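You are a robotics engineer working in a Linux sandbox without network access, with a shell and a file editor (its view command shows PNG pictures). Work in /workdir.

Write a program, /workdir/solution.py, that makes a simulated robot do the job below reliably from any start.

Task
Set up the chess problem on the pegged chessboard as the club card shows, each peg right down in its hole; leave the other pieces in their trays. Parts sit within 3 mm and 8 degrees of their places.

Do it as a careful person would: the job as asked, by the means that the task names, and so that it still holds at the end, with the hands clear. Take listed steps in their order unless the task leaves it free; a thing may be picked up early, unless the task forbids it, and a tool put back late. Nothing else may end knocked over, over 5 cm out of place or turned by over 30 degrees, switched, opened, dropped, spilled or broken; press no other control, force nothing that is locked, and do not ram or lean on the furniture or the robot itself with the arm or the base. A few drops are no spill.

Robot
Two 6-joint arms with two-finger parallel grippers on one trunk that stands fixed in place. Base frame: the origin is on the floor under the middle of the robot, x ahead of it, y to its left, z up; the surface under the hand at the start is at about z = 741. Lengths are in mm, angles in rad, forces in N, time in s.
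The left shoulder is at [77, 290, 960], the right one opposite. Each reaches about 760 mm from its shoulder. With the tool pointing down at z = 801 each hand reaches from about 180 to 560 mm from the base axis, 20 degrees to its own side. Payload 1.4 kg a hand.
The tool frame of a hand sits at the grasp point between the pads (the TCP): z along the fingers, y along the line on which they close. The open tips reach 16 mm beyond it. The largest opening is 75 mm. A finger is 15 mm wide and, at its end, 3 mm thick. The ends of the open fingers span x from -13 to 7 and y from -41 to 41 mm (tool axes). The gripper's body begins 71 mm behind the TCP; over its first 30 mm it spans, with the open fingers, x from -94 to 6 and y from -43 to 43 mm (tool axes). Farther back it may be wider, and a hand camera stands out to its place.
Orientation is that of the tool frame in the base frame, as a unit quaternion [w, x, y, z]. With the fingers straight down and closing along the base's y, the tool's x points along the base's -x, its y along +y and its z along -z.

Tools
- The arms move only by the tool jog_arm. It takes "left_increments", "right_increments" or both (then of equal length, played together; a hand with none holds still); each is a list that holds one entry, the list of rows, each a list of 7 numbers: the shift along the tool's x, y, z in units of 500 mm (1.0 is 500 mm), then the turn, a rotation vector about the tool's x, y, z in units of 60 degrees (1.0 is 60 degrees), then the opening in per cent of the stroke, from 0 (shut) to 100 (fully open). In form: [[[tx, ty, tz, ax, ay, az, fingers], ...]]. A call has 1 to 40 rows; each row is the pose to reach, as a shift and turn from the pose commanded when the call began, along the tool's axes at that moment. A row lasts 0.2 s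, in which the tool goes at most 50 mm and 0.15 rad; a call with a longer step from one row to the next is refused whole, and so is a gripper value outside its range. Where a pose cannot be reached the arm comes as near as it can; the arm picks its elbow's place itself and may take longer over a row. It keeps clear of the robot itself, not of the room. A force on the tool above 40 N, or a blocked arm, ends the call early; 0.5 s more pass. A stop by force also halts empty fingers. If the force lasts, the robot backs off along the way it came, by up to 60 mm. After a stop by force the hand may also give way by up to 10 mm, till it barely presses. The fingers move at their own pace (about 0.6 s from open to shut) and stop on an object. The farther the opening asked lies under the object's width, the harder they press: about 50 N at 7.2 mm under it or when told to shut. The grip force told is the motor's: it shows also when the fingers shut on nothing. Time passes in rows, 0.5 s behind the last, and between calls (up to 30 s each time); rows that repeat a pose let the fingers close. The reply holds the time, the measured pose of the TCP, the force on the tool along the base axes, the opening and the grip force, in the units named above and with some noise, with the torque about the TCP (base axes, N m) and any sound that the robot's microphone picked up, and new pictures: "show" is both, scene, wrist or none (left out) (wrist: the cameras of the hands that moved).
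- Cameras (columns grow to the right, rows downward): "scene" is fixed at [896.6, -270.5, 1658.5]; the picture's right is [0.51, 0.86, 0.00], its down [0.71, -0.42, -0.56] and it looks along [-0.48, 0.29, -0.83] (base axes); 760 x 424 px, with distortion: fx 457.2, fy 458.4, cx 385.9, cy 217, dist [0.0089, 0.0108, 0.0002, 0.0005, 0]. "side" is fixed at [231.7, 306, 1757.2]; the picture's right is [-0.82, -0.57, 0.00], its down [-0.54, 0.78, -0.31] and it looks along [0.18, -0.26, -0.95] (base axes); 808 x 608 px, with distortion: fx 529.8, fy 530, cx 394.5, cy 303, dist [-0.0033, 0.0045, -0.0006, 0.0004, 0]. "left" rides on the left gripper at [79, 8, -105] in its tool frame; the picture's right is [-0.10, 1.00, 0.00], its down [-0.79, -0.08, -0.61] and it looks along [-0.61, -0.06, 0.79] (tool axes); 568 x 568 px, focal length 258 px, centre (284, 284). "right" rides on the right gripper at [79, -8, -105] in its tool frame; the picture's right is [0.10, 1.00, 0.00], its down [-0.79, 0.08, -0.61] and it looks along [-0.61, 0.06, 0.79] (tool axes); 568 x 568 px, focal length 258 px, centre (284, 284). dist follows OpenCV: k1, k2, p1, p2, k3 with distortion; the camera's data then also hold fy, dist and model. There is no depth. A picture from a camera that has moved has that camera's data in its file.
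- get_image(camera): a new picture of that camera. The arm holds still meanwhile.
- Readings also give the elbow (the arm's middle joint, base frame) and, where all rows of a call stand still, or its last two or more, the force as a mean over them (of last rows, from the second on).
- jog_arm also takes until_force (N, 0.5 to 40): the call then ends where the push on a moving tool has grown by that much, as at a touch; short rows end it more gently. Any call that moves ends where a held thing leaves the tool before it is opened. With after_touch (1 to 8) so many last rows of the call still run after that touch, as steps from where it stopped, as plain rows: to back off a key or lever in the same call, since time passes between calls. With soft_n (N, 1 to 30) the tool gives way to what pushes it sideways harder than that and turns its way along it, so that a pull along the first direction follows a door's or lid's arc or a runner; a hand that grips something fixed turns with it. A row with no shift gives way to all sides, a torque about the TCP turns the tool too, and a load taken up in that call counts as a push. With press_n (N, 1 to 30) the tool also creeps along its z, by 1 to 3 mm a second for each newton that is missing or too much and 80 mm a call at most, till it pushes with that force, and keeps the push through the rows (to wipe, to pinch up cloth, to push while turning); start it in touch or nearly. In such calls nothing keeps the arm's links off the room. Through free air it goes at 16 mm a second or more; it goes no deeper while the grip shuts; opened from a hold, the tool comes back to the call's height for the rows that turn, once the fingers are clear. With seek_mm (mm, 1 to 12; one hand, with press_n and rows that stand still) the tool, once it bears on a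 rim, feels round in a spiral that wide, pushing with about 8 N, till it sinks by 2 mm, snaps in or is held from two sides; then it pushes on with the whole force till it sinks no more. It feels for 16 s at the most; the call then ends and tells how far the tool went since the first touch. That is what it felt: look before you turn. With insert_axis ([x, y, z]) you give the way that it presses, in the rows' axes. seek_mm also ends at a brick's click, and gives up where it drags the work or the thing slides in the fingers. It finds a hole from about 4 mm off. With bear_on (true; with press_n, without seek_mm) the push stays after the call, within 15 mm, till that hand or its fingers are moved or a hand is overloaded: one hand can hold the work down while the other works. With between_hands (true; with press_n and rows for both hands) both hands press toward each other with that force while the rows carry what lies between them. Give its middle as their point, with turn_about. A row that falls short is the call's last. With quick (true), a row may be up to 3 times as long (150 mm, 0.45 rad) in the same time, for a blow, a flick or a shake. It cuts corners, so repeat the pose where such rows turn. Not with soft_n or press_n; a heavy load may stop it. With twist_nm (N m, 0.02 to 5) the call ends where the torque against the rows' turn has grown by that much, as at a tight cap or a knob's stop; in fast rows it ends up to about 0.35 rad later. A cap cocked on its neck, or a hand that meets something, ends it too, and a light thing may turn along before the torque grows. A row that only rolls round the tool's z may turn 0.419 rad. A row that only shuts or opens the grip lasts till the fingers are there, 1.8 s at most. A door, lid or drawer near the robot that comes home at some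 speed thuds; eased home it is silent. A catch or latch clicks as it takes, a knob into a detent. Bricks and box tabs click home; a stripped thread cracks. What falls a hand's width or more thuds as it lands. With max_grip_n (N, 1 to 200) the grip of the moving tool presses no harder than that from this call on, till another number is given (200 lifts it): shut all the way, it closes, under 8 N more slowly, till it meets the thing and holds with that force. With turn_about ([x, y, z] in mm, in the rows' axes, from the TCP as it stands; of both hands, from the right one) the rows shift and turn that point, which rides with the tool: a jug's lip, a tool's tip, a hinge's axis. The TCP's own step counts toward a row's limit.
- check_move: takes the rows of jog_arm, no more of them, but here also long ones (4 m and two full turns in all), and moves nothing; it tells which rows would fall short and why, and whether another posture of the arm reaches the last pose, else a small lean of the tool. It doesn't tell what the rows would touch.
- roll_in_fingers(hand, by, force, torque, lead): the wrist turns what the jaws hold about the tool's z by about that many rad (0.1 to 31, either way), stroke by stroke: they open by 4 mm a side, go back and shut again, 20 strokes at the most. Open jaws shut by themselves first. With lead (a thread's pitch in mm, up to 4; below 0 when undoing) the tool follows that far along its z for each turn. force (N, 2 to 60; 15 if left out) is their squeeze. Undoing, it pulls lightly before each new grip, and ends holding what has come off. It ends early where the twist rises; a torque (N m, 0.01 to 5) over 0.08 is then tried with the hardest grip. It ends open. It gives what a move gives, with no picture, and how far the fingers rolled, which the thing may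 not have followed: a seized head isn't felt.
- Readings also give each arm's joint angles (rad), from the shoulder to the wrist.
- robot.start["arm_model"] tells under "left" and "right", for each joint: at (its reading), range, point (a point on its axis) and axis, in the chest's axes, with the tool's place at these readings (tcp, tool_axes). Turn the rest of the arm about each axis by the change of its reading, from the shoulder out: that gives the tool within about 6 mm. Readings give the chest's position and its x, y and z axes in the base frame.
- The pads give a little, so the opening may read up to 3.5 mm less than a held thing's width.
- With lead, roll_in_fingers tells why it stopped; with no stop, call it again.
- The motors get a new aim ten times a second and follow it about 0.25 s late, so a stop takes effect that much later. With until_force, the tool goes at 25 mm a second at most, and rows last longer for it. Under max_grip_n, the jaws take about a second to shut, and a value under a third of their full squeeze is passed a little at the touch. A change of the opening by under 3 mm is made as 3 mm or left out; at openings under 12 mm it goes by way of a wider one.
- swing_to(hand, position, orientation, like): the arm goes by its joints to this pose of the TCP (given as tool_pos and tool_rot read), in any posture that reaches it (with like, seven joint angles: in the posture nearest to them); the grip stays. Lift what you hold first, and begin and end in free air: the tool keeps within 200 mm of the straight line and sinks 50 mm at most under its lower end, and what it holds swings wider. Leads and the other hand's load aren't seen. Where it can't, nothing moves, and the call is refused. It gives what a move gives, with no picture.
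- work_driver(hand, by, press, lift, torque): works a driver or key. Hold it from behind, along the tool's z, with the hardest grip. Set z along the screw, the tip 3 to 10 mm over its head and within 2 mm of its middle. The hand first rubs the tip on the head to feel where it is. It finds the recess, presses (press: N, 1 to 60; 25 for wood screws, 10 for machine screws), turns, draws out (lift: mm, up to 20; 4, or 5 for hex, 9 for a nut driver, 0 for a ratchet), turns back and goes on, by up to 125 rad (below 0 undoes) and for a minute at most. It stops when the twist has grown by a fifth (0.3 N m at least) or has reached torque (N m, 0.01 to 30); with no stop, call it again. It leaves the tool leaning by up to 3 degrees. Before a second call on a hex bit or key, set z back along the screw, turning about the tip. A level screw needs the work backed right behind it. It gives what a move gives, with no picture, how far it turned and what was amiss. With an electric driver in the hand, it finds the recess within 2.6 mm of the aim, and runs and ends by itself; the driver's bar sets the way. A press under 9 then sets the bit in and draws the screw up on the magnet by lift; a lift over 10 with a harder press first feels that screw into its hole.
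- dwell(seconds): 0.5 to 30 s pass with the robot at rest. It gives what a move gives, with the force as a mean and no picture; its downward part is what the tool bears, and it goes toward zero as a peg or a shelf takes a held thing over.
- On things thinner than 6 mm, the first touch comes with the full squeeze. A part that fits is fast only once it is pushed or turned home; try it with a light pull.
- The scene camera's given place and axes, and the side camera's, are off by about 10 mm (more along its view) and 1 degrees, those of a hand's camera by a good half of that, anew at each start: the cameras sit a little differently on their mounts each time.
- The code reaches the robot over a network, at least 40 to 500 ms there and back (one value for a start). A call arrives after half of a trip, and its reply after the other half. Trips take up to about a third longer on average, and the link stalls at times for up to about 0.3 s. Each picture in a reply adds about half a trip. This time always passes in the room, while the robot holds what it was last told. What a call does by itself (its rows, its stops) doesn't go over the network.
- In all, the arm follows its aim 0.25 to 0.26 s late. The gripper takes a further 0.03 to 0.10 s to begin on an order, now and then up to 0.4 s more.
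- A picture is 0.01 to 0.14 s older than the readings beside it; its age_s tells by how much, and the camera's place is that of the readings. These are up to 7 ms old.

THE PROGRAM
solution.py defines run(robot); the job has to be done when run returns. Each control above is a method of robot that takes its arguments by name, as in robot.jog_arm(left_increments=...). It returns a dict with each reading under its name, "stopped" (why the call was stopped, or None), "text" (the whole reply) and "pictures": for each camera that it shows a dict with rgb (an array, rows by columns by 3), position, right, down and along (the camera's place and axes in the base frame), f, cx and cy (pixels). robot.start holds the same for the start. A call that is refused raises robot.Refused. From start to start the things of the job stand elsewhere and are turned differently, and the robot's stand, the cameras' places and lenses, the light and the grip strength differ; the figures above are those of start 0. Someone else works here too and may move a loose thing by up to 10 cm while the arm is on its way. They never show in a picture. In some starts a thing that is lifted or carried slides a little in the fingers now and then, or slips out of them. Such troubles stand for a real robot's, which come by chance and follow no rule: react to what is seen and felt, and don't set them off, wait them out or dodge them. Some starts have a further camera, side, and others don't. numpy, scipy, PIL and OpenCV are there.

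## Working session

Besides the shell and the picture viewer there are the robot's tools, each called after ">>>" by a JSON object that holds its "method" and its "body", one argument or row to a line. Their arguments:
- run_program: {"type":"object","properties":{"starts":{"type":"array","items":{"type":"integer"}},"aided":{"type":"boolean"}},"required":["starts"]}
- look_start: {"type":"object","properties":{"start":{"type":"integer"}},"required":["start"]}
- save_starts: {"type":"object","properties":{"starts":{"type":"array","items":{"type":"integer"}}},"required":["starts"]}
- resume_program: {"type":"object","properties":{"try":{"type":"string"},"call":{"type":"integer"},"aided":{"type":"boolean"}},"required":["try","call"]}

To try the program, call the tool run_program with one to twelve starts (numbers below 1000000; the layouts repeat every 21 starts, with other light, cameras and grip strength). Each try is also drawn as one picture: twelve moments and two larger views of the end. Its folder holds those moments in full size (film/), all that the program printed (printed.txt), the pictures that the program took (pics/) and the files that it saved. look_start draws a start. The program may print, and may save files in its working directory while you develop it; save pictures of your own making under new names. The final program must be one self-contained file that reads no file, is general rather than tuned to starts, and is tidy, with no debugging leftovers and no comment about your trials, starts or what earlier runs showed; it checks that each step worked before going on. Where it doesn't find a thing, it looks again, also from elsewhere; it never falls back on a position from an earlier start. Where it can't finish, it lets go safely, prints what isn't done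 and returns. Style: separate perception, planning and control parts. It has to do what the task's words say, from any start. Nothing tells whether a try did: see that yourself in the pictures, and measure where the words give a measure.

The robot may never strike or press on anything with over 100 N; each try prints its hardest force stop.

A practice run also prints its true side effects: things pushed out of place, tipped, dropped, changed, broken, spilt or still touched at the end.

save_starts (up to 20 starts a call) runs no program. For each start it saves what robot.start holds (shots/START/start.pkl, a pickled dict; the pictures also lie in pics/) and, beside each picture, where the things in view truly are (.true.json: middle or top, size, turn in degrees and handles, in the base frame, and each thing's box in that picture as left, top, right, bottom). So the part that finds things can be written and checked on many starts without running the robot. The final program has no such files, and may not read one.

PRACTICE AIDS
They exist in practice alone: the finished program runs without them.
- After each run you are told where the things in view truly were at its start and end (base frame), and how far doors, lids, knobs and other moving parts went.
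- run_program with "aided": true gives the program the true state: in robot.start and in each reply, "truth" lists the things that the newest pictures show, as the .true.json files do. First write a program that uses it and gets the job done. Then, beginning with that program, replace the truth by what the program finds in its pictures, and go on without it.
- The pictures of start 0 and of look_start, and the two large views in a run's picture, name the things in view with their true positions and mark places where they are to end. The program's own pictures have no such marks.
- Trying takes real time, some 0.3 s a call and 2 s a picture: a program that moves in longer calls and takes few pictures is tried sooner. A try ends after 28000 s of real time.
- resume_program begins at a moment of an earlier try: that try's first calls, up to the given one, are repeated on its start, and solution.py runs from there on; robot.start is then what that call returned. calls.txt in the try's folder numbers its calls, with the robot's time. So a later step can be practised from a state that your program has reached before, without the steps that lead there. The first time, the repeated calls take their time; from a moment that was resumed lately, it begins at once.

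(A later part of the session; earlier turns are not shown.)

```bash
cd /workdir && cat src/e_pieces.py src/g_scene.py
```

```text
# ======================================================================================
# Perception: the pieces.
# ======================================================================================

UNKNOWN, CLOTH, WOOD, RACK, SHADE, BORDER, DARK_SQUARE, LIGHT_SQUARE = range(8)
# What speaks for a piece in front of each of these: being brighter, bluer, greener; and a bias.
STANDING_OUT = {
    "white": np.float32([[0, 0, 0, 0], [12, -15, 3, -4.5], [4.5, 12, 14, -1.6], [10, 11, 12, -2.8],
                         [5.5, 4.5, 3, -2], [6, 2, 3, -3], [8, 8, 10, -3.5], [-3, 0, 0, -0.3]]),
    "black": np.float32([[0, 0, 0, 0], [-11, 2.5, -3, -4], [-8, 12, -2, -5.5], [-11, 12, 0, -4.8],
                         [-5, 15, 0, -2.6], [-6, 12, 0, -3], [-9, 12, 0, -5], [-8, 4, 0, -6.5]])}


def surfaces(view, scene):
    """For each pixel, the number of the face of table, tray or board that it would show if there
    were no pieces; and what each face is made of."""
    height, width = view.rgb.shape[:2]
    rays = view.rays(lattice(np.arange(height), np.arange(width))[:, 1::-1]).astype(np.float32)
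    depth = (TABLE - view.eye[2]) / np.minimum(rays[:, 2], -1e-3)
    spot = view.eye + depth[:, None] * rays - scene.board.frame[:3, 3]
    faces = ((np.abs(spot[:, 0] + 100) < 290) & (np.abs(spot[:, 1]) < 560)).astype(np.uint8)
    materials = [UNKNOWN, CLOTH, DARK_SQUARE, LIGHT_SQUARE]
    for frame, boxes in scene.solids():
        eye, ways = into(frame, view.eye), rays @ frame[:3, :3] + 1e-9
        close = np.flatnonzero(np.abs(eye + ways * ((RIM_TOP - eye[2]) / ways[:, 2:])).max(1) < 230)
        for number, (low, high) in enumerate(boxes):
            a, b = ((low - eye) / ways[close]).T, ((high - eye) / ways[close]).T
            entries = np.minimum(a, b)
            entry = np.maximum(np.maximum(*entries[:2]), entries[2])
            hit = (entry > 0) & (entry < np.minimum(np.maximum(a, b).min(0), depth[close]))
            pixels, side = close[hit], entries[:, hit].argmax(0)
            depth[pixels], faces[pixels] = entry[hit], len(materials) + side
            materials += [SHADE, SHADE, BORDER if len(boxes) == 1 else RACK if number == 1 else WOOD]
            if len(boxes) == 1:
                place = (eye + ways[pixels] * depth[pixels, None])[:, :2] / SQUARE
                square = np.where(norm(place % 1 - 0.5) * SQUARE < HOLE_RADIUS + 1, 0, 2 + np.floor(place).sum(1) % 2)
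                faces[pixels] = np.where(np.abs(place).max(1) < 4, square, faces[pixels])
    return faces.reshape(height, width) * view.unmasked, np.array(materials)


def backdrop(view, scene):
    """For each pixel: what lies behind it, and the logarithm of its colour over that thing's."""
    faces, materials = surfaces(view, scene)
    colours = np.log(cv2.GaussianBlur(view.colour, (0, 0), 0.7) + 12)
    contrast = np.zeros_like(colours)
    for face in np.flatnonzero(np.bincount(faces.ravel())[1:]) + 1:
        shown = faces == face
        contrast[shown] = colours[shown] - np.median(colours[shown][::3], axis=0)
    lighting = cv2.medianBlur(np.clip(128.5 + 150 * contrast[::4, ::4], 0, 255).astype(np.uint8), 35)
    lighting = (cv2.resize(lighting, faces.shape[::-1]).astype(np.float32) - 128) / 150
    return materials[faces], contrast - lighting


def evidence_in(view, scene):
    """For each colour of piece, an image from -1 (no such piece here) to 1 (there is one)."""
    if view.evidence is None:
        materials, contrast = backdrop(view, scene)
        red, green, blue = np.moveaxis(contrast, -1, 0)
        traits = np.dstack([green, blue - red, 2 * green - red - blue, np.ones_like(red)])
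        white, black = (np.tanh(np.sum(traits * STANDING_OUT[colour][materials], -1) / 2) for colour in COLOURS)
        view.evidence = {"white": np.minimum(white, -black), "black": black}
    return view.evidence


@dataclass(eq=False)
class Piece:
    colour: str
    shape: Shape
    frame: np.ndarray

    def __str__(self):
        return " ".join(self.name)

    @property
    def name(self):
        return self.colour, self.shape.kind

    @property
    def axis(self):
        return self.frame[:3, 2]

    @property
    def middle(self):
        return self.at(self.shape.length / 2)

    @property
    def upright(self):
        return self.axis[2] > np.cos(25 * DEG)

    def at(self, height):
        return self.frame[:3, 3] + np.multiply.outer(height, self.axis)

    def gap(self, points):
        return self.shape.gap(into(self.frame, points))

    def moved(self, twist, pivot):
        turn = rotation(twist[3:])
        return replace(self, frame=pose(turn, twist[:3] + pivot - turn @ pivot) @ self.frame)

    def sits_in(self, hole):
        foot = self.at(PEG_LENGTH) - hole
        return norm(foot[:2]) < 2.5 and abs(foot[2]) < 2.0 and self.axis[2] > np.cos(6 * DEG)

    def _hulls(self, view):
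        corners = out_of(self.frame, self.shape.corners)
        pixels, firsts = view.project(corners).astype(np.float32), self.shape.firsts
        return corners, pixels, [a + cv2.convexHull(pixels[a:b], returnPoints=False)[:, 0]
                                 for a, b in zip(firsts, firsts[1:])]

    def paint(self, view, image, value):
        """Fills the piece's silhouette in an image of the view."""
        _, pixels, hulls = self._hulls(view)
        if into(view.camera, self.middle)[2] > 40:
            for hull in hulls:
                cv2.fillConvexPoly(image, np.round(8 * pixels[hull]).astype(np.int32), value, shift=3)
        return image

    def outline(self, view):
        """Points spread evenly over the piece's outline in a view, and the tangents there."""
        corners, pixels, hulls = self._hulls(view)
        starts, ends = np.concatenate(hulls), np.concatenate([np.roll(hull, -1) for hull in hulls])
        pixels = (pixels - pixels.min(0)) * (250 / max(np.ptp(pixels, axis=0).max(), 1)) + 5
        ways = pixels[ends] - pixels[starts]
        run = np.r_[0, np.cumsum(norm(ways))]
        share, edge = np.modf(np.interp(np.arange(2, run[-1], 6), run, np.arange(len(run))))
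        edge, share = edge.astype(int), share[:, None]
        filled = np.zeros((261, 261), np.uint8)
        for hull in hulls:
            cv2.fillConvexPoly(filled, np.round(8 * pixels[hull]).astype(np.int32), 1, shift=3)
        beside = pixels[starts[edge]] + share * ways[edge] + 3.5 * unit(ways[edge])[:, ::-1] * [1, -1]
        free = filled[tuple(np.round(beside).astype(int).T[::-1])] == 0
        first, last = corners[starts[edge[free]]], corners[ends[edge[free]]]
        return first + share[free] * (last - first), unit(last - first)


class Study:
    """Some views, prepared for finding pieces of one colour among known other pieces."""

    COARSE = ((7, False), (5, False), (4, False), (3, False), (2, True), (2, True))
    FINE = ((3, False), (2, True), (2, True), (2, True))
    GOOD_FIT = 0.5

    def __init__(self, scene, views, colour, others=()):
        self.scene, self.views, self.colour, self.others = scene, list(views), colour, []
        self.free = {view: view.unmasked.copy() for view in views}
        self.evidence = {view: evidence_in(view, scene)[colour].copy() for view in views}
        for other in others:
            self.exclude(other)

    def exclude(self, piece):
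        self.others.append(piece)
        for view in self.views:
            taken = cv2.dilate(piece.paint(view, np.zeros_like(view.unmasked), 1), np.ones((3, 3), np.uint8)) > 0
            self.free[view][taken] = self.evidence[view][taken] = 0

    def views_of(self, point, most=6):
        """The nearest views that show a point."""
        views = [view for view in self.views if sample(self.free[view], view.project(point + 9 * DICE)).mean() > 0.4]
        return sorted(views, key=lambda view: norm(view.eye - point))[:most]

    def _measure(self, piece, view, reach, by_colour):
        """The piece's outline against the picture's edges: rows for its twist, misses, weights."""
        points, tangents = piece.outline(view)
        keep = (sample(self.free[view], view.project(points)) > 0) & ~self.scene.hides(view.eye, points)
        pixels, normals, sensitivity = view.edge_geometry(points[keep], tangents[keep])
        if by_colour:
            miss, rise = find_steps(view.colour, pixels, -normals, reach)
        else:
            miss, rise = find_steps(self.evidence[view], pixels, -normals, reach)
        return twist_rows(points[keep], sensitivity, piece.middle), -miss, np.clip(rise / (22 if by_colour else 1), 0, 1)

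    def fit(self, piece, stages, stiffness=np.zeros((6, 6)), most=6):
        """Moves the piece onto its outline in the views, held back by a stiffness about its middle.
        Returns the share of the outline that lies on edges."""
        views, middle = self.views_of(piece.middle, most), pose(origin=UP * piece.shape.length / 2)
        expected, agreement = piece.frame @ middle, 0.0
        for reach, by_colour in stages if views else ():
            rows, miss, strength = map(np.concatenate, zip(*(self._measure(piece, view, reach, by_colour)
                                                             for view in views)))
            weight = strength / (1 + (3 * miss / reach)**2)
            damping = np.diag([0.3] * 3 + [100.0] * 3)
            damping[3:, 3:] += 1e7 * piece.shape.round * np.outer(piece.axis, piece.axis)
            step = np.linalg.solve(rows.T @ (rows * weight[:, None]) + damping + stiffness,
                                   rows.T @ (weight * miss) + stiffness @ twist_between(piece.frame @ middle, expected))
            piece.frame = twisted(piece.frame @ middle, step) @ inverse(middle)
            agreement = np.sum(strength * np.exp(-miss**2)) / (len(miss) + 10)
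        return agreement

    def covered(self, piece, views):
        """How much evidence the piece's silhouette covers in a view, in square millimetres."""
        return np.mean([np.sum(self.evidence[view][piece.paint(view, np.zeros_like(view.unmasked), 1) > 0])
                        * into(view.camera, piece.middle)[2]**3 / norm(piece.middle - view.eye) / view.focal**2
                        for view in views])

    def _fused(self, points, views, blur):
        """The mean evidence at points in space."""
        total, count = np.zeros((2, len(points)), np.float32)
        for view in views:
            pixels = view.project(points)
            total += sample(cv2.GaussianBlur(self.evidence[view], (0, 0), blur), pixels)
            count += sample(self.free[view], pixels)
        return total / np.maximum(count + 0.3, min(len(views), 3))

    def _guesses(self, seed, shapes, views):
        """For each shape, the few poses with the axis through a seed that fill the evidence best."""
        span, heights = np.arange(-64, 65, 2.0), np.arange(-8, 90, 2.0)
        cells = lattice(seed[0] + span, seed[1] + span, TABLE + heights)
        volume = self._fused(cells, views, 1.0) - 0.2
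        volume[self.scene.ground_gap(cells) < -1] = -1.5
        volume = volume.reshape(len(span), len(span), -1)
        heading, lean = np.vstack([[0, 0], lattice(np.arange(0, 360, 10), [68, 81, 94, 106, 118])[:, :2]]).T * DEG
        turns = about(UP, heading) @ about(EY, lean)
        for shape in shapes:
            heights = np.arange(11, shape.length - 4, 3.0)[:, None, None]
            frames = pose(turns, seed - heights * turns[:, :, 2]).reshape(-1, 4, 4)
            spots = (carried(frames, shape.filling[::41]) - cells[0]) / 2
            scores = ndimage.map_coordinates(volume, np.moveaxis(spots, -1, 0), order=0, cval=-1.5).mean(1)
            for _ in range(3):
                frame = frames[scores.argmax()]
                scores[frames[:, :3, 2] @ frame[:3, 2] > 0.6] = -np.inf
                for roll in [0.0] if shape.round else np.arange(30, 360, 60) * DEG:
                    yield Piece(self.colour, shape, frame @ pose(about(UP, roll)))
                if scores.max() < -0.05:
                    break

    def can_be(self, piece):
        """Whether the piece rests on something and runs through nothing."""
        points = np.vstack([piece.shape.corners, piece.shape.filling[::7]])
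        body = out_of(piece.frame, points)
        gaps = np.min([self.scene.ground_gap(body)] + [other.gap(body) for other in self.others], axis=0)
        return gaps.min() < 3.5 and gaps[points[:, 2] > PEG_LENGTH].min() > -3.5

    def best_at(self, seed, shapes):
        """The piece that best explains the evidence round a seed point, or None."""
        views, ranked = self.views_of(seed), []
        for piece in self._guesses(seed, shapes, views) if len(views) > 1 else ():
            ranked.append((self.fit(piece, self.COARSE, most=4) * self.covered(piece, views[:4]), piece))
        best, most = None, 40.0
        for _, piece in sorted(ranked, key=lambda entry: -entry[0])[:4]:
            agreement = self.fit(piece, self.COARSE[2:] + self.FINE[2:])
            score = agreement * self.covered(piece, views)
            if agreement > self.GOOD_FIT and score > most and self.can_be(piece):
                best, most = piece, score
        return best

    def search(self, spots, shapes, patience=4):
        """All pieces of the shapes that stand or lie over some spots of the table."""
        seeds = (level(spots)[:, None] + np.outer(TABLE + np.arange(7, 42, 3), UP)).reshape(-1, 3)
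        seeds = seeds[self.scene.ground_gap(seeds) > 4]
        seeds, found = seeds[self._fused(seeds, self.views, 3.5) > 0.15], []
        while patience and len(seeds):
            scores = self._fused(seeds, self.views, 3.5) + self._fused(seeds, self.views, 6.0)
            if scores.max() < 0.3:
                break
            piece = self.best_at(seeds[scores.argmax()], shapes)
            if piece is None:
                seeds, patience = seeds[norm(seeds - seeds[scores.argmax()]) > 12], patience - 1
            else:
                found.append(piece)
                self.exclude(piece)
                seeds = seeds[piece.gap(seeds) > 4]
        return found


class Tracker:
    """Follows a piece whose pose is nearly known by its edges alone, whatever lies behind it."""

    STEPS = np.arange(-20, 20.1, 0.5)
    TRIALS = np.vstack([np.zeros(6), np.random.default_rng(0).normal(size=(600, 6))])
    STIFFNESS, GOOD_FIT = 0.002, 0.47

    def __init__(self, scene, views, piece):
        self.scene, self.free = scene, {}
        for view in views:
            taken = np.zeros_like(view.unmasked)
            for other in scene.pieces:
                if norm(other.middle - view.eye) < norm(piece.middle - view.eye) - 5:
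                    other.paint(view, taken, 1)
            self.free[view] = view.unmasked * (1 - cv2.dilate(taken, np.ones((5, 5), np.uint8)))

    def _across_outline(self, piece, pivot):
        """Rows for the piece's twist about a pivot, and the strength of edges across its outline."""
        rows, strengths = [], []
        for view, free in self.free.items():
            points, tangents = piece.outline(view)
            keep = (sample(free, view.project(points)) > 0) & ~self.scene.hides(view.eye, points)
            pixels, normals, sensitivity = view.edge_geometry(points[keep], tangents[keep])
            pixels = pixels[:, None] + self.STEPS[:, None] * normals[:, None]
            rise = sample(view.colour, pixels + normals[:, None]) - sample(view.colour, pixels - normals[:, None])
            if piece.colour == "black":
                rise = np.maximum(rise, -0.2 * rise)
            rows.append(twist_rows(points[keep], sensitivity, pivot))
            strengths.append(np.maximum(norm(rise) - 4, 0) * sample(free, pixels))
        return np.vstack(rows), np.vstack(strengths)

    def _improve(self, piece, pivot, ways, change, scatters):
        """Improves a change of pose: by trials of some scatters or, for none, by least squares."""
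        for scatter in scatters:
            rows, strengths = self._across_outline(piece.moved(ways @ change, pivot), pivot + ways[:3] @ change)
            rows = rows @ ways
            if len(rows) < 15:
                return 0.0, change
            if scatter:
                trials = scatter * self.TRIALS
                worth = ndimage.gaussian_filter1d(strengths / (strengths + 15), 1 + 3 * scatter)
                steps = np.clip(2 * (trials @ rows.T - self.STEPS[0]) + 0.5, 0, len(self.STEPS) - 1).astype(int)
                scores = worth[np.arange(len(rows)), steps].mean(1) - self.STIFFNESS * norm(change + trials)**2
                change = change + trials[scores.argmax()]
            else:
                nearby = strengths * np.exp(-(self.STEPS / 1.8)**4)
                peaks = np.maximum(nearby - 0.7 * nearby.max(1, keepdims=True), 1e-6)
                miss, strength = peaks @ self.STEPS / peaks.sum(1), np.minimum(nearby.max(1) / 14, 1)
                weighted = rows.T * strength / (1 + (miss / 0.8)**2)
                change = change + np.linalg.solve(weighted @ rows + 8 * np.eye(6), 1.3 * weighted @ miss - 4 * change)
        return np.sum(strength * np.exp(-(miss / 0.8)**2)) / (len(miss) + 10) - self.STIFFNESS * change @ change, change

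    def follow(self, piece, pivot, axes, spreads):
        """The piece as it is seen, and the share of its outline that lies on edges. It may have
        shifted along and turned about some axes through a pivot, each by about its spread."""
        ways = np.kron(np.eye(2), axes) * spreads
        if piece.shape.round:
            ways[3:] -= np.outer(piece.axis, piece.axis) @ ways[3:]
        ranked = [(0.0, change) for change in self.TRIALS]
        for count, scatters in ((24, (0.6, 0.25, 0, 0)), (6, (0.5, 0.2, 0.1, 0, 0)), (2, (0.2, 0.05, 0, 0, 0, 0))):
            ranked = sorted((self._improve(piece, pivot, ways, change, scatters) for _, change in ranked[:count]),
                            key=lambda entry: -entry[0])
        agreement, change = ranked[0]
        return piece.moved(ways @ change, pivot), agreement
# ======================================================================================
# Perception: all that is known of the table.
# ======================================================================================

class Eye:
    """A hand's camera: turns its pictures into views and learns where the hand truly is."""

    def __init__(self, hand, picture, reading):
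        self.hand, self.errors = hand, ArmErrors(hand)
        self.mount = self.given_mount = inverse(reading) @ self._given_pose(picture)

    @staticmethod
    def _given_pose(picture):
        axes = np.array([picture[name] for name in ("right", "down", "along")]).T
        return pose(rotation(turn_of(axes)), picture["position"])

    def view(self, picture, opening):
        reading = self._given_pose(picture) @ inverse(self.given_mount)
        return View(picture, self.hand, reading, opening, self.errors.true_pose(reading), self.mount)

    def locate(self, view, landmarks):
        """Corrects the view's pose by landmarks and learns from it; tells if that worked."""
        found = register(view, landmarks, self.errors.doubt(view.reading))
        view.located = found is not None
        if view.located:
            self.errors.learn(view.reading, *found)
        return view.located

    def locate_afresh(self, view, board):
        """The same by a search for the board, however far off the view's pose is."""
        seen = Board.search(view)[0]
        if seen is not None:
            view.tool = board.frame @ inverse(seen) @ view.tool
        return seen is not None and self.locate(view, [board])


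class Scene:
    def __init__(self):
        self.board, self.trays, self.pieces = None, [], []
        self.lost = []  # Pieces that are no longer where they were last seen.

    def marks(self):
        """Points of board and trays by which a camera finds its place."""
        corners = lattice(*[np.arange(-3, 4) * SQUARE] * 2, [BOARD_TOP])
        rim = rectangle(0, TRAY_HALF, RIM_TOP)
        on_tray = np.vstack([RACK_HOLES, RACK_HOLES, line_points(rim, np.roll(rim, 1, 0), 60.0)[0]])
        return np.vstack([out_of(self.board.frame, corners)] + [out_of(tray.frame, on_tray) for tray in self.trays])

    def landmarks_near(self, point):
        """The two nearest of board and trays."""
        landmarks = self.trays + [self.board] * (self.board is not None)
        return sorted(landmarks, key=lambda landmark: norm(level(landmark.frame[:3, 3] - point)))[:2]

    def solids(self):
        """The frames of board and trays, each with the boxes that it is made of."""
        boards = [(self.board.frame, [BOARD_BOX])] if self.board else []
        return boards + [(tray.frame, TRAY_BOXES) for tray in self.trays]

    def ground_gap(self, points):
        """How far points lie from the table, the board and the trays; below zero inside them."""
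        gap = points[..., 2] - TABLE
        for frame, boxes in self.solids():
            local = into(frame, points)
            near = (np.abs(local[..., 0]) < 190) & (np.abs(local[..., 1]) < 205) & (local[..., 2] < 100)
            (x, y, z), least = local[near].T.copy(), gap[near]
            for low, high in boxes if len(least) else ():
                beyond = np.array([np.maximum(low[0] - x, x - high[0]), np.maximum(low[1] - y, y - high[1]), z - high[2]])
                least = np.minimum(least, np.sqrt(np.sum(np.maximum(beyond, 0)**2, 0)) + np.minimum(beyond.max(0), 0))
            gap[near] = least
        return gap

    def hides(self, eye, points):
        """Which points lie behind or in the board or a tray."""
        hidden = np.zeros(len(points), bool)
        for frame, boxes in self.solids():
            local = into(frame, points)
            if len(points) and np.abs(local[0]).max() < 230:
                low, high = np.swapaxes(boxes, 0, 1)[:, :, None]
                hidden |= behind_box(into(frame, eye), local, low + 0.4, high - 0.4).any(0)
        return hidden

    def is_seated(self, piece):
        return any(piece.sits_in(self.board.hole(square)) for square in SQUARES)

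    def lose(self, piece):
        if piece in self.pieces:
            self.pieces.remove(piece)
        self.lost.append(piece)

    def lose_vanished(self, views, spot):
        """Gives up the loose pieces round a spot whose places the views show empty; tells if any."""
        vanished = []
        for piece in self.pieces:
            if norm(piece.middle - spot) < 190 and not self.is_seated(piece):
                votes = []
                for view in views:
                    core = piece.at(np.linspace(14, piece.shape.length - 8, 10))
                    core = core[view.shows(core) & ~self.hides(view.eye, core - 2 * UP)]
                    votes.extend(sample(evidence_in(view, self)[piece.colour], view.project(core)))
                if len(votes) > 6 and np.mean(votes) < -0.45:
                    vanished.append(piece)
        for piece in vanished:
            self.lose(piece)
        return bool(vanished)

    def refit(self, views, piece):
        """Measures a piece anew, or gives it up if it isn't there."""
        study = Study(self, views, piece.colour, [other for other in self.pieces if other is not piece])
        seen = replace(piece)
        if study.fit(seen, study.COARSE + study.FINE[2:]) > study.GOOD_FIT and study.can_be(seen):
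            piece.frame = seen.frame
        else:
            self.lose(piece)

    def search(self, views, spots, afresh=False):
        """Searches some spots of the table for the lost pieces or, afresh, for any."""
        for colour in COLOURS:
            shapes = [shape for shape in SHAPES.values()
                      if afresh or any(piece.name == (colour, shape.kind) for piece in self.lost)]
            for piece in Study(self, views, colour, self.pieces).search(spots, shapes) if shapes else ():
                former = [lost for lost in self.lost if lost.name == piece.name]
                if former:
                    self.lost.remove(min(former, key=lambda lost: norm(lost.middle - piece.middle)))
                if former or afresh:
                    self.pieces.append(piece)
```

```bash
cd /workdir && cat src/h_clearance.py src/i_paths.py src/k_arm.py src/l_crew.py
```

```text
# ======================================================================================
# Planning: room for the hand. Bodies are lists of balls (x, y, z, radius).
# ======================================================================================

def finger_balls():
    """The wedge of the finger on the tool's +y side, with its pad at y = 0."""
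    balls = [[x, y, FINGERTIP, 0] for x in (-4.9, 6.3) for y in (0, 2.7)]
    for z in (14.5, 11, 7, 2.8, -3, -10, -18, -27, -37, -48, -60):
        back = np.interp(z, [-57, -38, 2.8, 16], [-92, -55, -17.6, -4.9])
        radius = np.interp(z, [-55, -11, 16], [25, 7.3, 2.7]) / 2
        first, last = back + 1.35 * radius, 6.3 - radius
        balls += [[x, radius, z, radius] for x in np.linspace(first, last, 2 + int((last - first) / (3 + radius)))]
    return np.array(balls)


FINGER = finger_balls()
PALM = np.vstack([np.c_[lattice([-78, -55, -32, -10], [-48, -24, 0, 24, 48], [-86]), np.full(20, 18)],
                  [[-44, 0, z, 38] for z in (-115, -140, -170)],
                  [[x, 7, -120, 12] for x in (10, 30, 50, 68)], [[86, 7, -114, 19]]])


def hand_balls(hand, *openings):
    finger = np.vstack([FINGER + [0, opening / 2, 0, 0] for opening in openings])
    return np.vstack([finger, finger * [1, -1, 1, 1], PALM * [1, SIDE[hand], 1, 1]])


def placed(frame, balls, margin=0.0):
    """Balls given in a frame, as seen from its parent and grown by a margin."""
    return np.c_[carried(frame, balls), balls[:, 3] + margin]


def link_middles(hand, tools):
    """The middles of balls of LINK_RADIUS along the arm, from its shoulder to its wrist."""
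    places = arm_chain(hand, joints_for(hand, tools)[0])[0][..., 1:5, :]
    shares = np.arange(1, 5)[:, None, None] / 4
    middles = places[..., None, :-1, :] * (1 - shares) + places[..., None, 1:, :] * shares
    return middles.reshape(tools.shape[:-2] + (-1, 3))


class Room:
    """The free space for one arm, as the scene and the other arm leave it."""

    LINK_RADIUS = 45.0
    BESIDE_TRAYS = 270.0

    def __init__(self, scene, eye, other_tool, ignore=()):
        self.scene, self.eye, self.hand = scene, eye, eye.hand
        self.pieces = [piece for piece in scene.pieces if piece not in ignore]
        links = link_middles(OTHER[self.hand], other_tool)
        self.other = np.vstack([placed(other_tool, hand_balls(OTHER[self.hand], FULL_OPENING)[::-3], 15),
                                np.c_[links, np.full(len(links), self.LINK_RADIUS)]])

    def joints(self, tools):
        """The joint angles and the arm's slack for true tool poses."""
        return joints_for(self.hand, self.eye.errors.reading_for(tools))

    def wall_gap(self, points):
        """How far points stay from the card, the other arm and whatever stands beside the trays."""
        gap = np.full(points.shape[:-1], 1e3)
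        if self.scene.board is not None:
            local = points - self.scene.board.frame[:3, 3]
            gap = np.maximum((165 - local[..., 0]) * 0.88 + local[..., 2] * 0.48, np.abs(local[..., 1]) - 290)
        if len(self.scene.trays) == 2:
            right, left = sorted(tray.frame[1, 3] for tray in self.scene.trays)
            gap = np.minimum(gap, self.BESIDE_TRAYS + np.minimum(points[..., 1] - right, left - points[..., 1]))
        near = points[..., 2] > (self.other[:, 2] - self.other[:, 3]).min() - 90
        gap[near] = np.minimum(gap[near], (cdist(self.other[:, :3], points[near]) - self.other[:, 3:]).min(0))
        return gap

    def piece_gap(self, points, radii):
        flat, radii = points.reshape(-1, 3), np.broadcast_to(radii, points.shape[:-1]).ravel()
        gap = np.full(len(flat), 1e3)
        for piece in self.pieces:
            near = np.flatnonzero(cdist([piece.middle], flat)[0] < radii + piece.shape.length / 2 + 35)
            gap[near] = np.minimum(gap[near], piece.gap(flat[near]))
        return gap.reshape(points.shape[:-1])

    def gaps(self, tools, balls):
        """For tool poses: how far each ball on the tool stays from the ground, and from all else."""
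        points, radii = carried(tools, balls), balls[:, 3]
        links = self.wall_gap(link_middles(self.hand, tools)[..., 1::3, :]).min(-1, keepdims=True)
        rest = np.minimum(self.piece_gap(points, radii), self.wall_gap(points)) - radii
        return self.scene.ground_gap(points) - radii, np.minimum(rest, links - self.LINK_RADIUS)

    def gap(self, tools, balls):
        return np.minimum(*self.gaps(tools, balls)).min(-1)

    def risk(self, tools, balls):
        """How tight it is for a body on the tool. The fingertips' place is known best, so they
        may come nearest to things."""
        ground, rest = self.gaps(tools, balls)
        doubt = np.minimum(np.hypot(balls[:, 0], balls[:, 2] - FINGERTIP) / 90, 1)
        return (0.7 * shortfall(ground, 4 * doubt, 1 + 13 * doubt).max(-1)
                + 1.5 * shortfall(rest, 2.5 + 3 * doubt, 8 + 10 * doubt).max(-1))

    def posture_risk(self, tools, lookout):
        """The risk of nearing the arm's limits, of a wrist that is turned far, and of seeing few
        landmarks from a lookout's height above the pose."""
        joints, slack = joints_for(self.hand, tools)
        near = slack > -60
        if near.any():
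            slack[near] = self.joints(tools[near])[1]
        tilt = -np.arcsin(tools[:, 2, 0].clip(-1, 1))
        return (shortfall(slack, 7, 40) + 0.03 * joints[:, 5]**2 + 0.15 * ((tilt - 12 * DEG) / (35 * DEG))**2
                + 0.6 * shortfall(self.marks_seen(shifted(tools, lookout * UP)), 0, 9))

    def marks_seen(self, tools):
        """How many marks of the board and the trays the camera sees well from each tool pose."""
        cameras, marks = tools @ self.eye.mount, self.scene.marks()
        local = carried(inverse(cameras), marks)
        aside, down, ahead = np.abs(local[..., 0]), local[..., 1], local[..., 2]
        return np.sum((np.maximum(aside, -down) < 1.05 * ahead) & (down < np.maximum(aside - 0.3 * ahead, 0))
                      & (cameras[:, 2, 3:] - marks[:, 2] > 0.22 * norm(local)) & (ahead < 400), axis=1)


def shortfall(value, needed, wanted):
    """Zero from the wanted value on, one at the needed value, infinite below it."""
    return np.where(value < needed, np.inf, np.clip((wanted - value) / (wanted - needed), 0, 1)**2)
# ======================================================================================
# Planning: ways and viewpoints.
# ======================================================================================

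OVER_ANY_PIECE = 105.0  # The TCP's height at which the fingers clear even a piece not yet seen.


def straight(start, end, step, turn=0.12):
    """Poses along the straight way to the end, at most a step (mm) and a turn apart."""
    twist = twist_between(start, end)
    count = int(max(norm(twist[:3]) / step, norm(twist[3:]) / turn)) + 1
    return twisted(start, np.arange(1, count + 1)[:, None] / count * twist)


def plan_way(room, start, end, balls, margin):
    """True tool poses from start to end: by the joints, and only as high as it takes to clear
    everything by the margin. None if there is no such way."""
    first, last = (room.joints(tool)[0] for tool in (start, end))
    count = 2 + int(max(norm(end[:3, 3] - start[:3, 3]) / 12, np.abs(last - first).max() / 0.05))
    way = room.eye.errors.true_pose(tool_at(room.hand, np.linspace(first, last, count)))
    way[0], way[-1] = start, end
    lifts, blocked = np.zeros(count), np.ones(count, bool)
    while blocked.any():
        if lifts.max() > 200:
            return None
        lacking = margin - room.gap(shifted(way, np.outer(lifts, UP))[blocked], balls)
        lifts[blocked] += np.where(lacking > 0, np.clip(lacking, 3, 20), 0)
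        blocked[blocked] = lacking > 0
    apart = np.abs(np.subtract.outer(np.arange(count), np.arange(count)))
    way = shifted(way, np.outer((lifts - 5 * np.maximum(apart - 1, 0)).max(1), UP))
    if room.joints(way[1:])[1].min() < 0:
        return None
    return np.concatenate([way, end[None]])


def parked(hand):
    return pose(facing(0.0), [290, 300 * SIDE[hand], TABLE + 200])


def overviews(hand):
    """Tool poses high over the table, from the hand's own side inward; then further ones."""
    return [mirrored(hand, pose(facing(heading * DEG, tilt * DEG), [x, y, TABLE + height]))
            for x, y, height, heading, tilt in (
                (420, 310, 280, 10, 18), (425, 200, 280, -8, 18), (430, 100, 265, -22, 22), (450, 0, 230, -40, 30),
                (500, 60, 180, -30, 25), (520, 180, 230, 0, 25), (480, 300, 250, -20, 22), (360, 180, 250, 0, 8))]


def viewpoints(room, target, distance, margin):
    """Reachable, free tool poses from which the camera sees a target clear of the fingers."""
    radial = bearing(target - shoulder(room.hand))
    heading, tilt, pitch = lattice(np.arange(-120, 121, 15), np.arange(-30, 56, 10), [8, 22]).T * DEG
    axes = facing(radial + heading, tilt)
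    rays = facing(radial + heading, tilt + pitch)[:, :, 2]
    tools = pose(axes, target - distance * rays - axes @ room.eye.mount[:3, 3])
    tools = tools[room.joints(tools)[1] > 15]
    return tools[room.gap(tools, hand_balls(room.hand, FULL_OPENING)) > margin] if len(tools) else tools


def best_viewpoint(room, target, distance, heading, elevation, near):
    """Of the viewpoints, the one that looks most nearly along a heading and down by an elevation
    and is soon reached from the pose `near`; from farther off if need be."""
    for extra in (0, 30, 60, 100, 160):
        tools = viewpoints(room, target, distance + extra, 25.0)
        tools = tools[tools[:, 2, 3] > TABLE + OVER_ANY_PIECE]
        if len(tools):
            rays = target - (tools @ room.eye.mount)[:, :3, 3]
            effort = np.abs(joints_for(room.hand, tools)[0] - joints_for(room.hand, near)[0]).max(1)
            return tools[np.argmin(angle_between(rays, facing(heading, np.pi / 2 - elevation)[:, 2]) + 0.08 * effort)]
    return None


def best_lookout(room, piece, other_eye, cover):
    """The viewpoint with the best sight of an upright piece past the other pieces and a cover of
    balls, across the sight line of another eye."""
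    target, marks = piece.at(15.0), piece.at(np.array([8.0, 15.0, 22.0]))
    tools = np.concatenate([viewpoints(room, target, distance, 45.0) for distance in (190, 230, 280, 340)])
    if not len(tools):
        return None
    rays = (tools @ room.eye.mount)[:, :3, 3] - target
    lines = marks[:, None] + unit(rays)[:, None, None] * np.arange(10, 150, 5.0)[:, None]
    covered = (cdist(lines.reshape(-1, 3), cover[:, :3]) < cover[:, 3] + 2).any(1).reshape(lines.shape[:-1])
    hidden = (covered | (room.piece_gap(lines, 0.0) < 4)).any(-1).mean(-1)
    across = np.sin(angle_between(rays, other_eye - target))
    return tools[np.argmin(2 * hidden + 2 * (1 - across) + norm(rays) / 250 + 4 * (unit(rays)[:, 2] - 0.52)**2
                           + shortfall(room.marks_seen(tools), 0, 15))]
# ======================================================================================
# Control: one arm.
# ======================================================================================

class Setback(Exception):
    """A step didn't work; the scene has to be looked at again."""


class Arm:
    """Moves a hand to true poses, closing the loop on its readings, and takes its pictures."""

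    def __init__(self, robot, hand):
        self.robot, self.hand = robot, hand
        self._take_in(robot.start)
        self.command, self.aim = self.reading, FULL_OPENING
        picture = (robot.start if hand in robot.start["pictures"] else robot.get_image(camera=hand))["pictures"][hand]
        self.eye = Eye(hand, picture, self.reading)

    def _take_in(self, reply):
        joints = np.delete(np.array(reply[f"{self.hand}_joint angles"], float), 2)
        self.reading = pose(tool_at(self.hand, joints)[:3, :3], reply[f"{self.hand}_tool_pos"])
        self.opening = float(reply[f"{self.hand}_grip_width"])
        self.force = np.array(reply.get(f"{self.hand}_mean force", reply[f"{self.hand}_contact_force"]), float)

    @property
    def tool(self):
        return self.eye.errors.true_pose(self.reading)

    def _play(self, commands, **options):
        """Runs through commanded poses, a row each; returns the last reply."""
        for begin in range(0, len(commands), 40):
            batch = np.array(commands[begin:begin + 40])
            steps = inverse(self.command) @ batch
            rows = np.c_[steps[:, :3, 3] / 500, turn_of(steps) / (60 * DEG),
                         np.full(len(steps), np.clip(100 * self.aim / FULL_OPENING, 0, 100))]
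            try:
                reply = self.robot.jog_arm(**{f"{self.hand}_increments": [rows.tolist()]}, **options)
            except self.robot.Refused as refusal:
                raise Setback(f"the {self.hand} arm refused a move: {refusal}") from None
            self._take_in(reply)
            self.command = batch[-1]
            if reply["stopped"] or norm(self.command[:3, 3] - self.reading[:3, 3]) > 40:
                self.command = self.reading
                raise Setback(f"the {self.hand} arm stopped short: {reply['stopped']}")
        return reply

    def follow(self, tools, step=30.0):
        """Goes through true tool poses, at most a step (mm) a row."""
        sag = np.clip(self.command[2, 3] - self.reading[2, 3], 0, 15) * UP
        fine = [self.command]
        for reading in self.eye.errors.reading_for(np.array(tools)):
            fine.extend(straight(fine[-1], shifted(reading, sag), step / 5, 0.025))
        commands = [self.command]
        for here, following in zip(fine, fine[1:]):
            twist = twist_between(commands[-1], following)
            if norm(twist[:3]) > step or norm(twist[3:]) > 0.125:
                commands.append(here)
        self._play(commands[1:] + fine[-1:] * 3)

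    def nudge(self, shift, step=3.0, turn=(0, 0, 0)):
        """Shifts and turns the commanded pose, which keeps its lead over sag and friction."""
        commands = list(straight(self.command, twisted(self.command, np.r_[shift, turn]), step, 0.05))
        self._play(commands + commands[-1:])

    def glide(self, tool, step=6.0):
        """Goes straight to a true pose nearby."""
        twist = twist_between(self.reading, self.eye.errors.reading_for(tool))
        self.nudge(twist[:3], step, twist[3:] * (norm(twist[3:]) > 1.0 * DEG))

    def settle(self, place, point=(0, 0, 0), tolerance=(0.7, 0.7, 1.5), tries=5):
        """Brings a point of the tool to a true place against sag and friction; returns the miss."""
        miss = place - out_of(self.tool, point)
        for _ in range(tries):
            if norm(miss / tolerance) < 1:
                break
            self.nudge(0.9 * miss * (np.abs(miss) > 0.4 * np.array(tolerance)))
            miss = place - out_of(self.tool, point)
        return miss

    def set_fingers(self, opening, **options):
        self.aim = opening
        self._play([self.command] * 3, **options)

    def look(self):
        reply = self.robot.get_image(camera=self.hand)
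        view = self.eye.view(reply["pictures"][self.hand], self.opening)
        self.reading = view.reading
        return view
# ======================================================================================
# Control: looking around.
# ======================================================================================

class Crew:
    """Both arms in their scene: moves them through free air and has them look at things."""

    def __init__(self, robot):
        self.scene = Scene()
        self.arms = {hand: Arm(robot, hand) for hand in HANDS}

    def room(self, hand):
        return Room(self.scene, self.arms[hand].eye, self.arms[OTHER[hand]].tool)

    def travel(self, hand, tool, opening=FULL_OPENING, margin=25.0, load=None):
        """Takes a hand to a pose through free air, with an opening or with a load."""
        arm = self.arms[hand]
        if load is None:
            balls = hand_balls(hand, arm.opening, opening)
        else:
            balls = np.vstack([hand_balls(hand, arm.opening), load])
        way = plan_way(self.room(hand), arm.tool, tool, balls, margin)
        if way is None:
            raise Setback(f"there is no free way for the {hand} arm")
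        if load is None:
            if arm.aim != opening and way[0, 2, 3] > arm.tool[2, 3] + margin / 2:
                arm.follow(way[:1], 15.0)
            arm.aim = opening
        arm.follow(way)

    def park(self, hand):
        if norm(self.arms[hand].tool[:3, 3] - parked(hand)[:3, 3]) > 50:
            self.travel(hand, parked(hand))

    def hand_for(self, spot):
        """The hand that is nearer to a spot; the other one makes way."""
        hand = min(HANDS, key=lambda hand: norm(spot - shoulder(hand)))
        self.park(OTHER[hand])
        return hand

    def look(self, hand, point):
        """A new view whose pose is corrected by the landmarks near a point."""
        arm, other = self.arms[hand], self.arms[OTHER[hand]]
        view = arm.look()
        view.block(placed(other.tool, hand_balls(other.hand, other.opening), 2.0))
        arm.eye.locate(view, self.scene.landmarks_near(point))
        return view

    def look_at(self, hand, target, distance, turn, elevation):
        """A view of a target, from a direction turned aside from the arm's own."""
        heading = bearing(target - shoulder(hand)) + turn
        tool = best_viewpoint(self.room(hand), target, distance, heading, elevation, self.arms[hand].tool)
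        if tool is None:
            raise Setback(f"the {hand} arm has no place to look from")
        self.travel(hand, tool)
        return self.look(hand, target)

    def _get_bearings(self, hand):
        """Looks over the table till the camera's mount and the board are found."""
        arm, views = self.arms[hand], []
        self.park(OTHER[hand])
        for tool in overviews(hand):
            self.travel(hand, tool)
            views.append(arm.look())
            mount = measure_mount(views) if len(views) >= 4 else None
            if mount is None:
                continue
            arm.eye.mount = mount
            for view in views:
                view.mount = mount
            seen = [frame for frame in (Board.search(view)[0] for view in views) if frame is not None]
            if len(seen) >= 2:
                self.scene.board = self.scene.board or Board(set_level(seen[-1]))
                return [view for view in views if arm.eye.locate_afresh(view, self.scene.board)]
        raise Setback(f"the {hand} camera doesn't find the board")

    def find_furniture(self):
        self.scene.board, self.scene.trays = None, []
        views = [view for hand in HANDS for view in self._get_bearings(hand)]
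        self.scene.trays = Tray.search(views, self.scene.board)
        if len(self.scene.trays) < 2:
            raise Setback("a tray isn't found")

    def survey(self, frame, afresh=False, turn=40 * DEG):
        """Searches the table round a frame's origin for the lost pieces or, afresh, for any."""
        hand = self.hand_for(frame[:3, 3])
        corners = out_of(frame, rectangle(np.array([0, -15]), np.array([50, 55]), RACK_TOP))
        views = [self.look_at(hand, corner, 275, side * turn, 60 * DEG) for side in (-1, 1) for corner in corners[::-side]]
        spots = out_of(frame, lattice(np.arange(-215, 216, 3), np.arange(-230, 165, 3)))
        self.scene.search([view for view in views if view.located], spots, afresh)

    def examine(self, piece, turns=(-42, 42), radius=120):
        """Has a close look at a piece's place: measures the piece, checks its neighbours and
        searches there for what is lost."""
        spot = level(piece.middle) + (TABLE + 20) * UP
        hand = self.hand_for(spot)
        views = [self.look_at(hand, spot, 230, turn * DEG, 58 * DEG) for turn in turns]
        self.scene.lose_vanished(views, spot)
        if piece in self.scene.pieces:
            self.scene.refit(views, piece)
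        spots = lattice(*[np.arange(-radius, radius + 1, 3)] * 2)
        self.scene.search(views, spot + spots[norm(spots) < radius])
```

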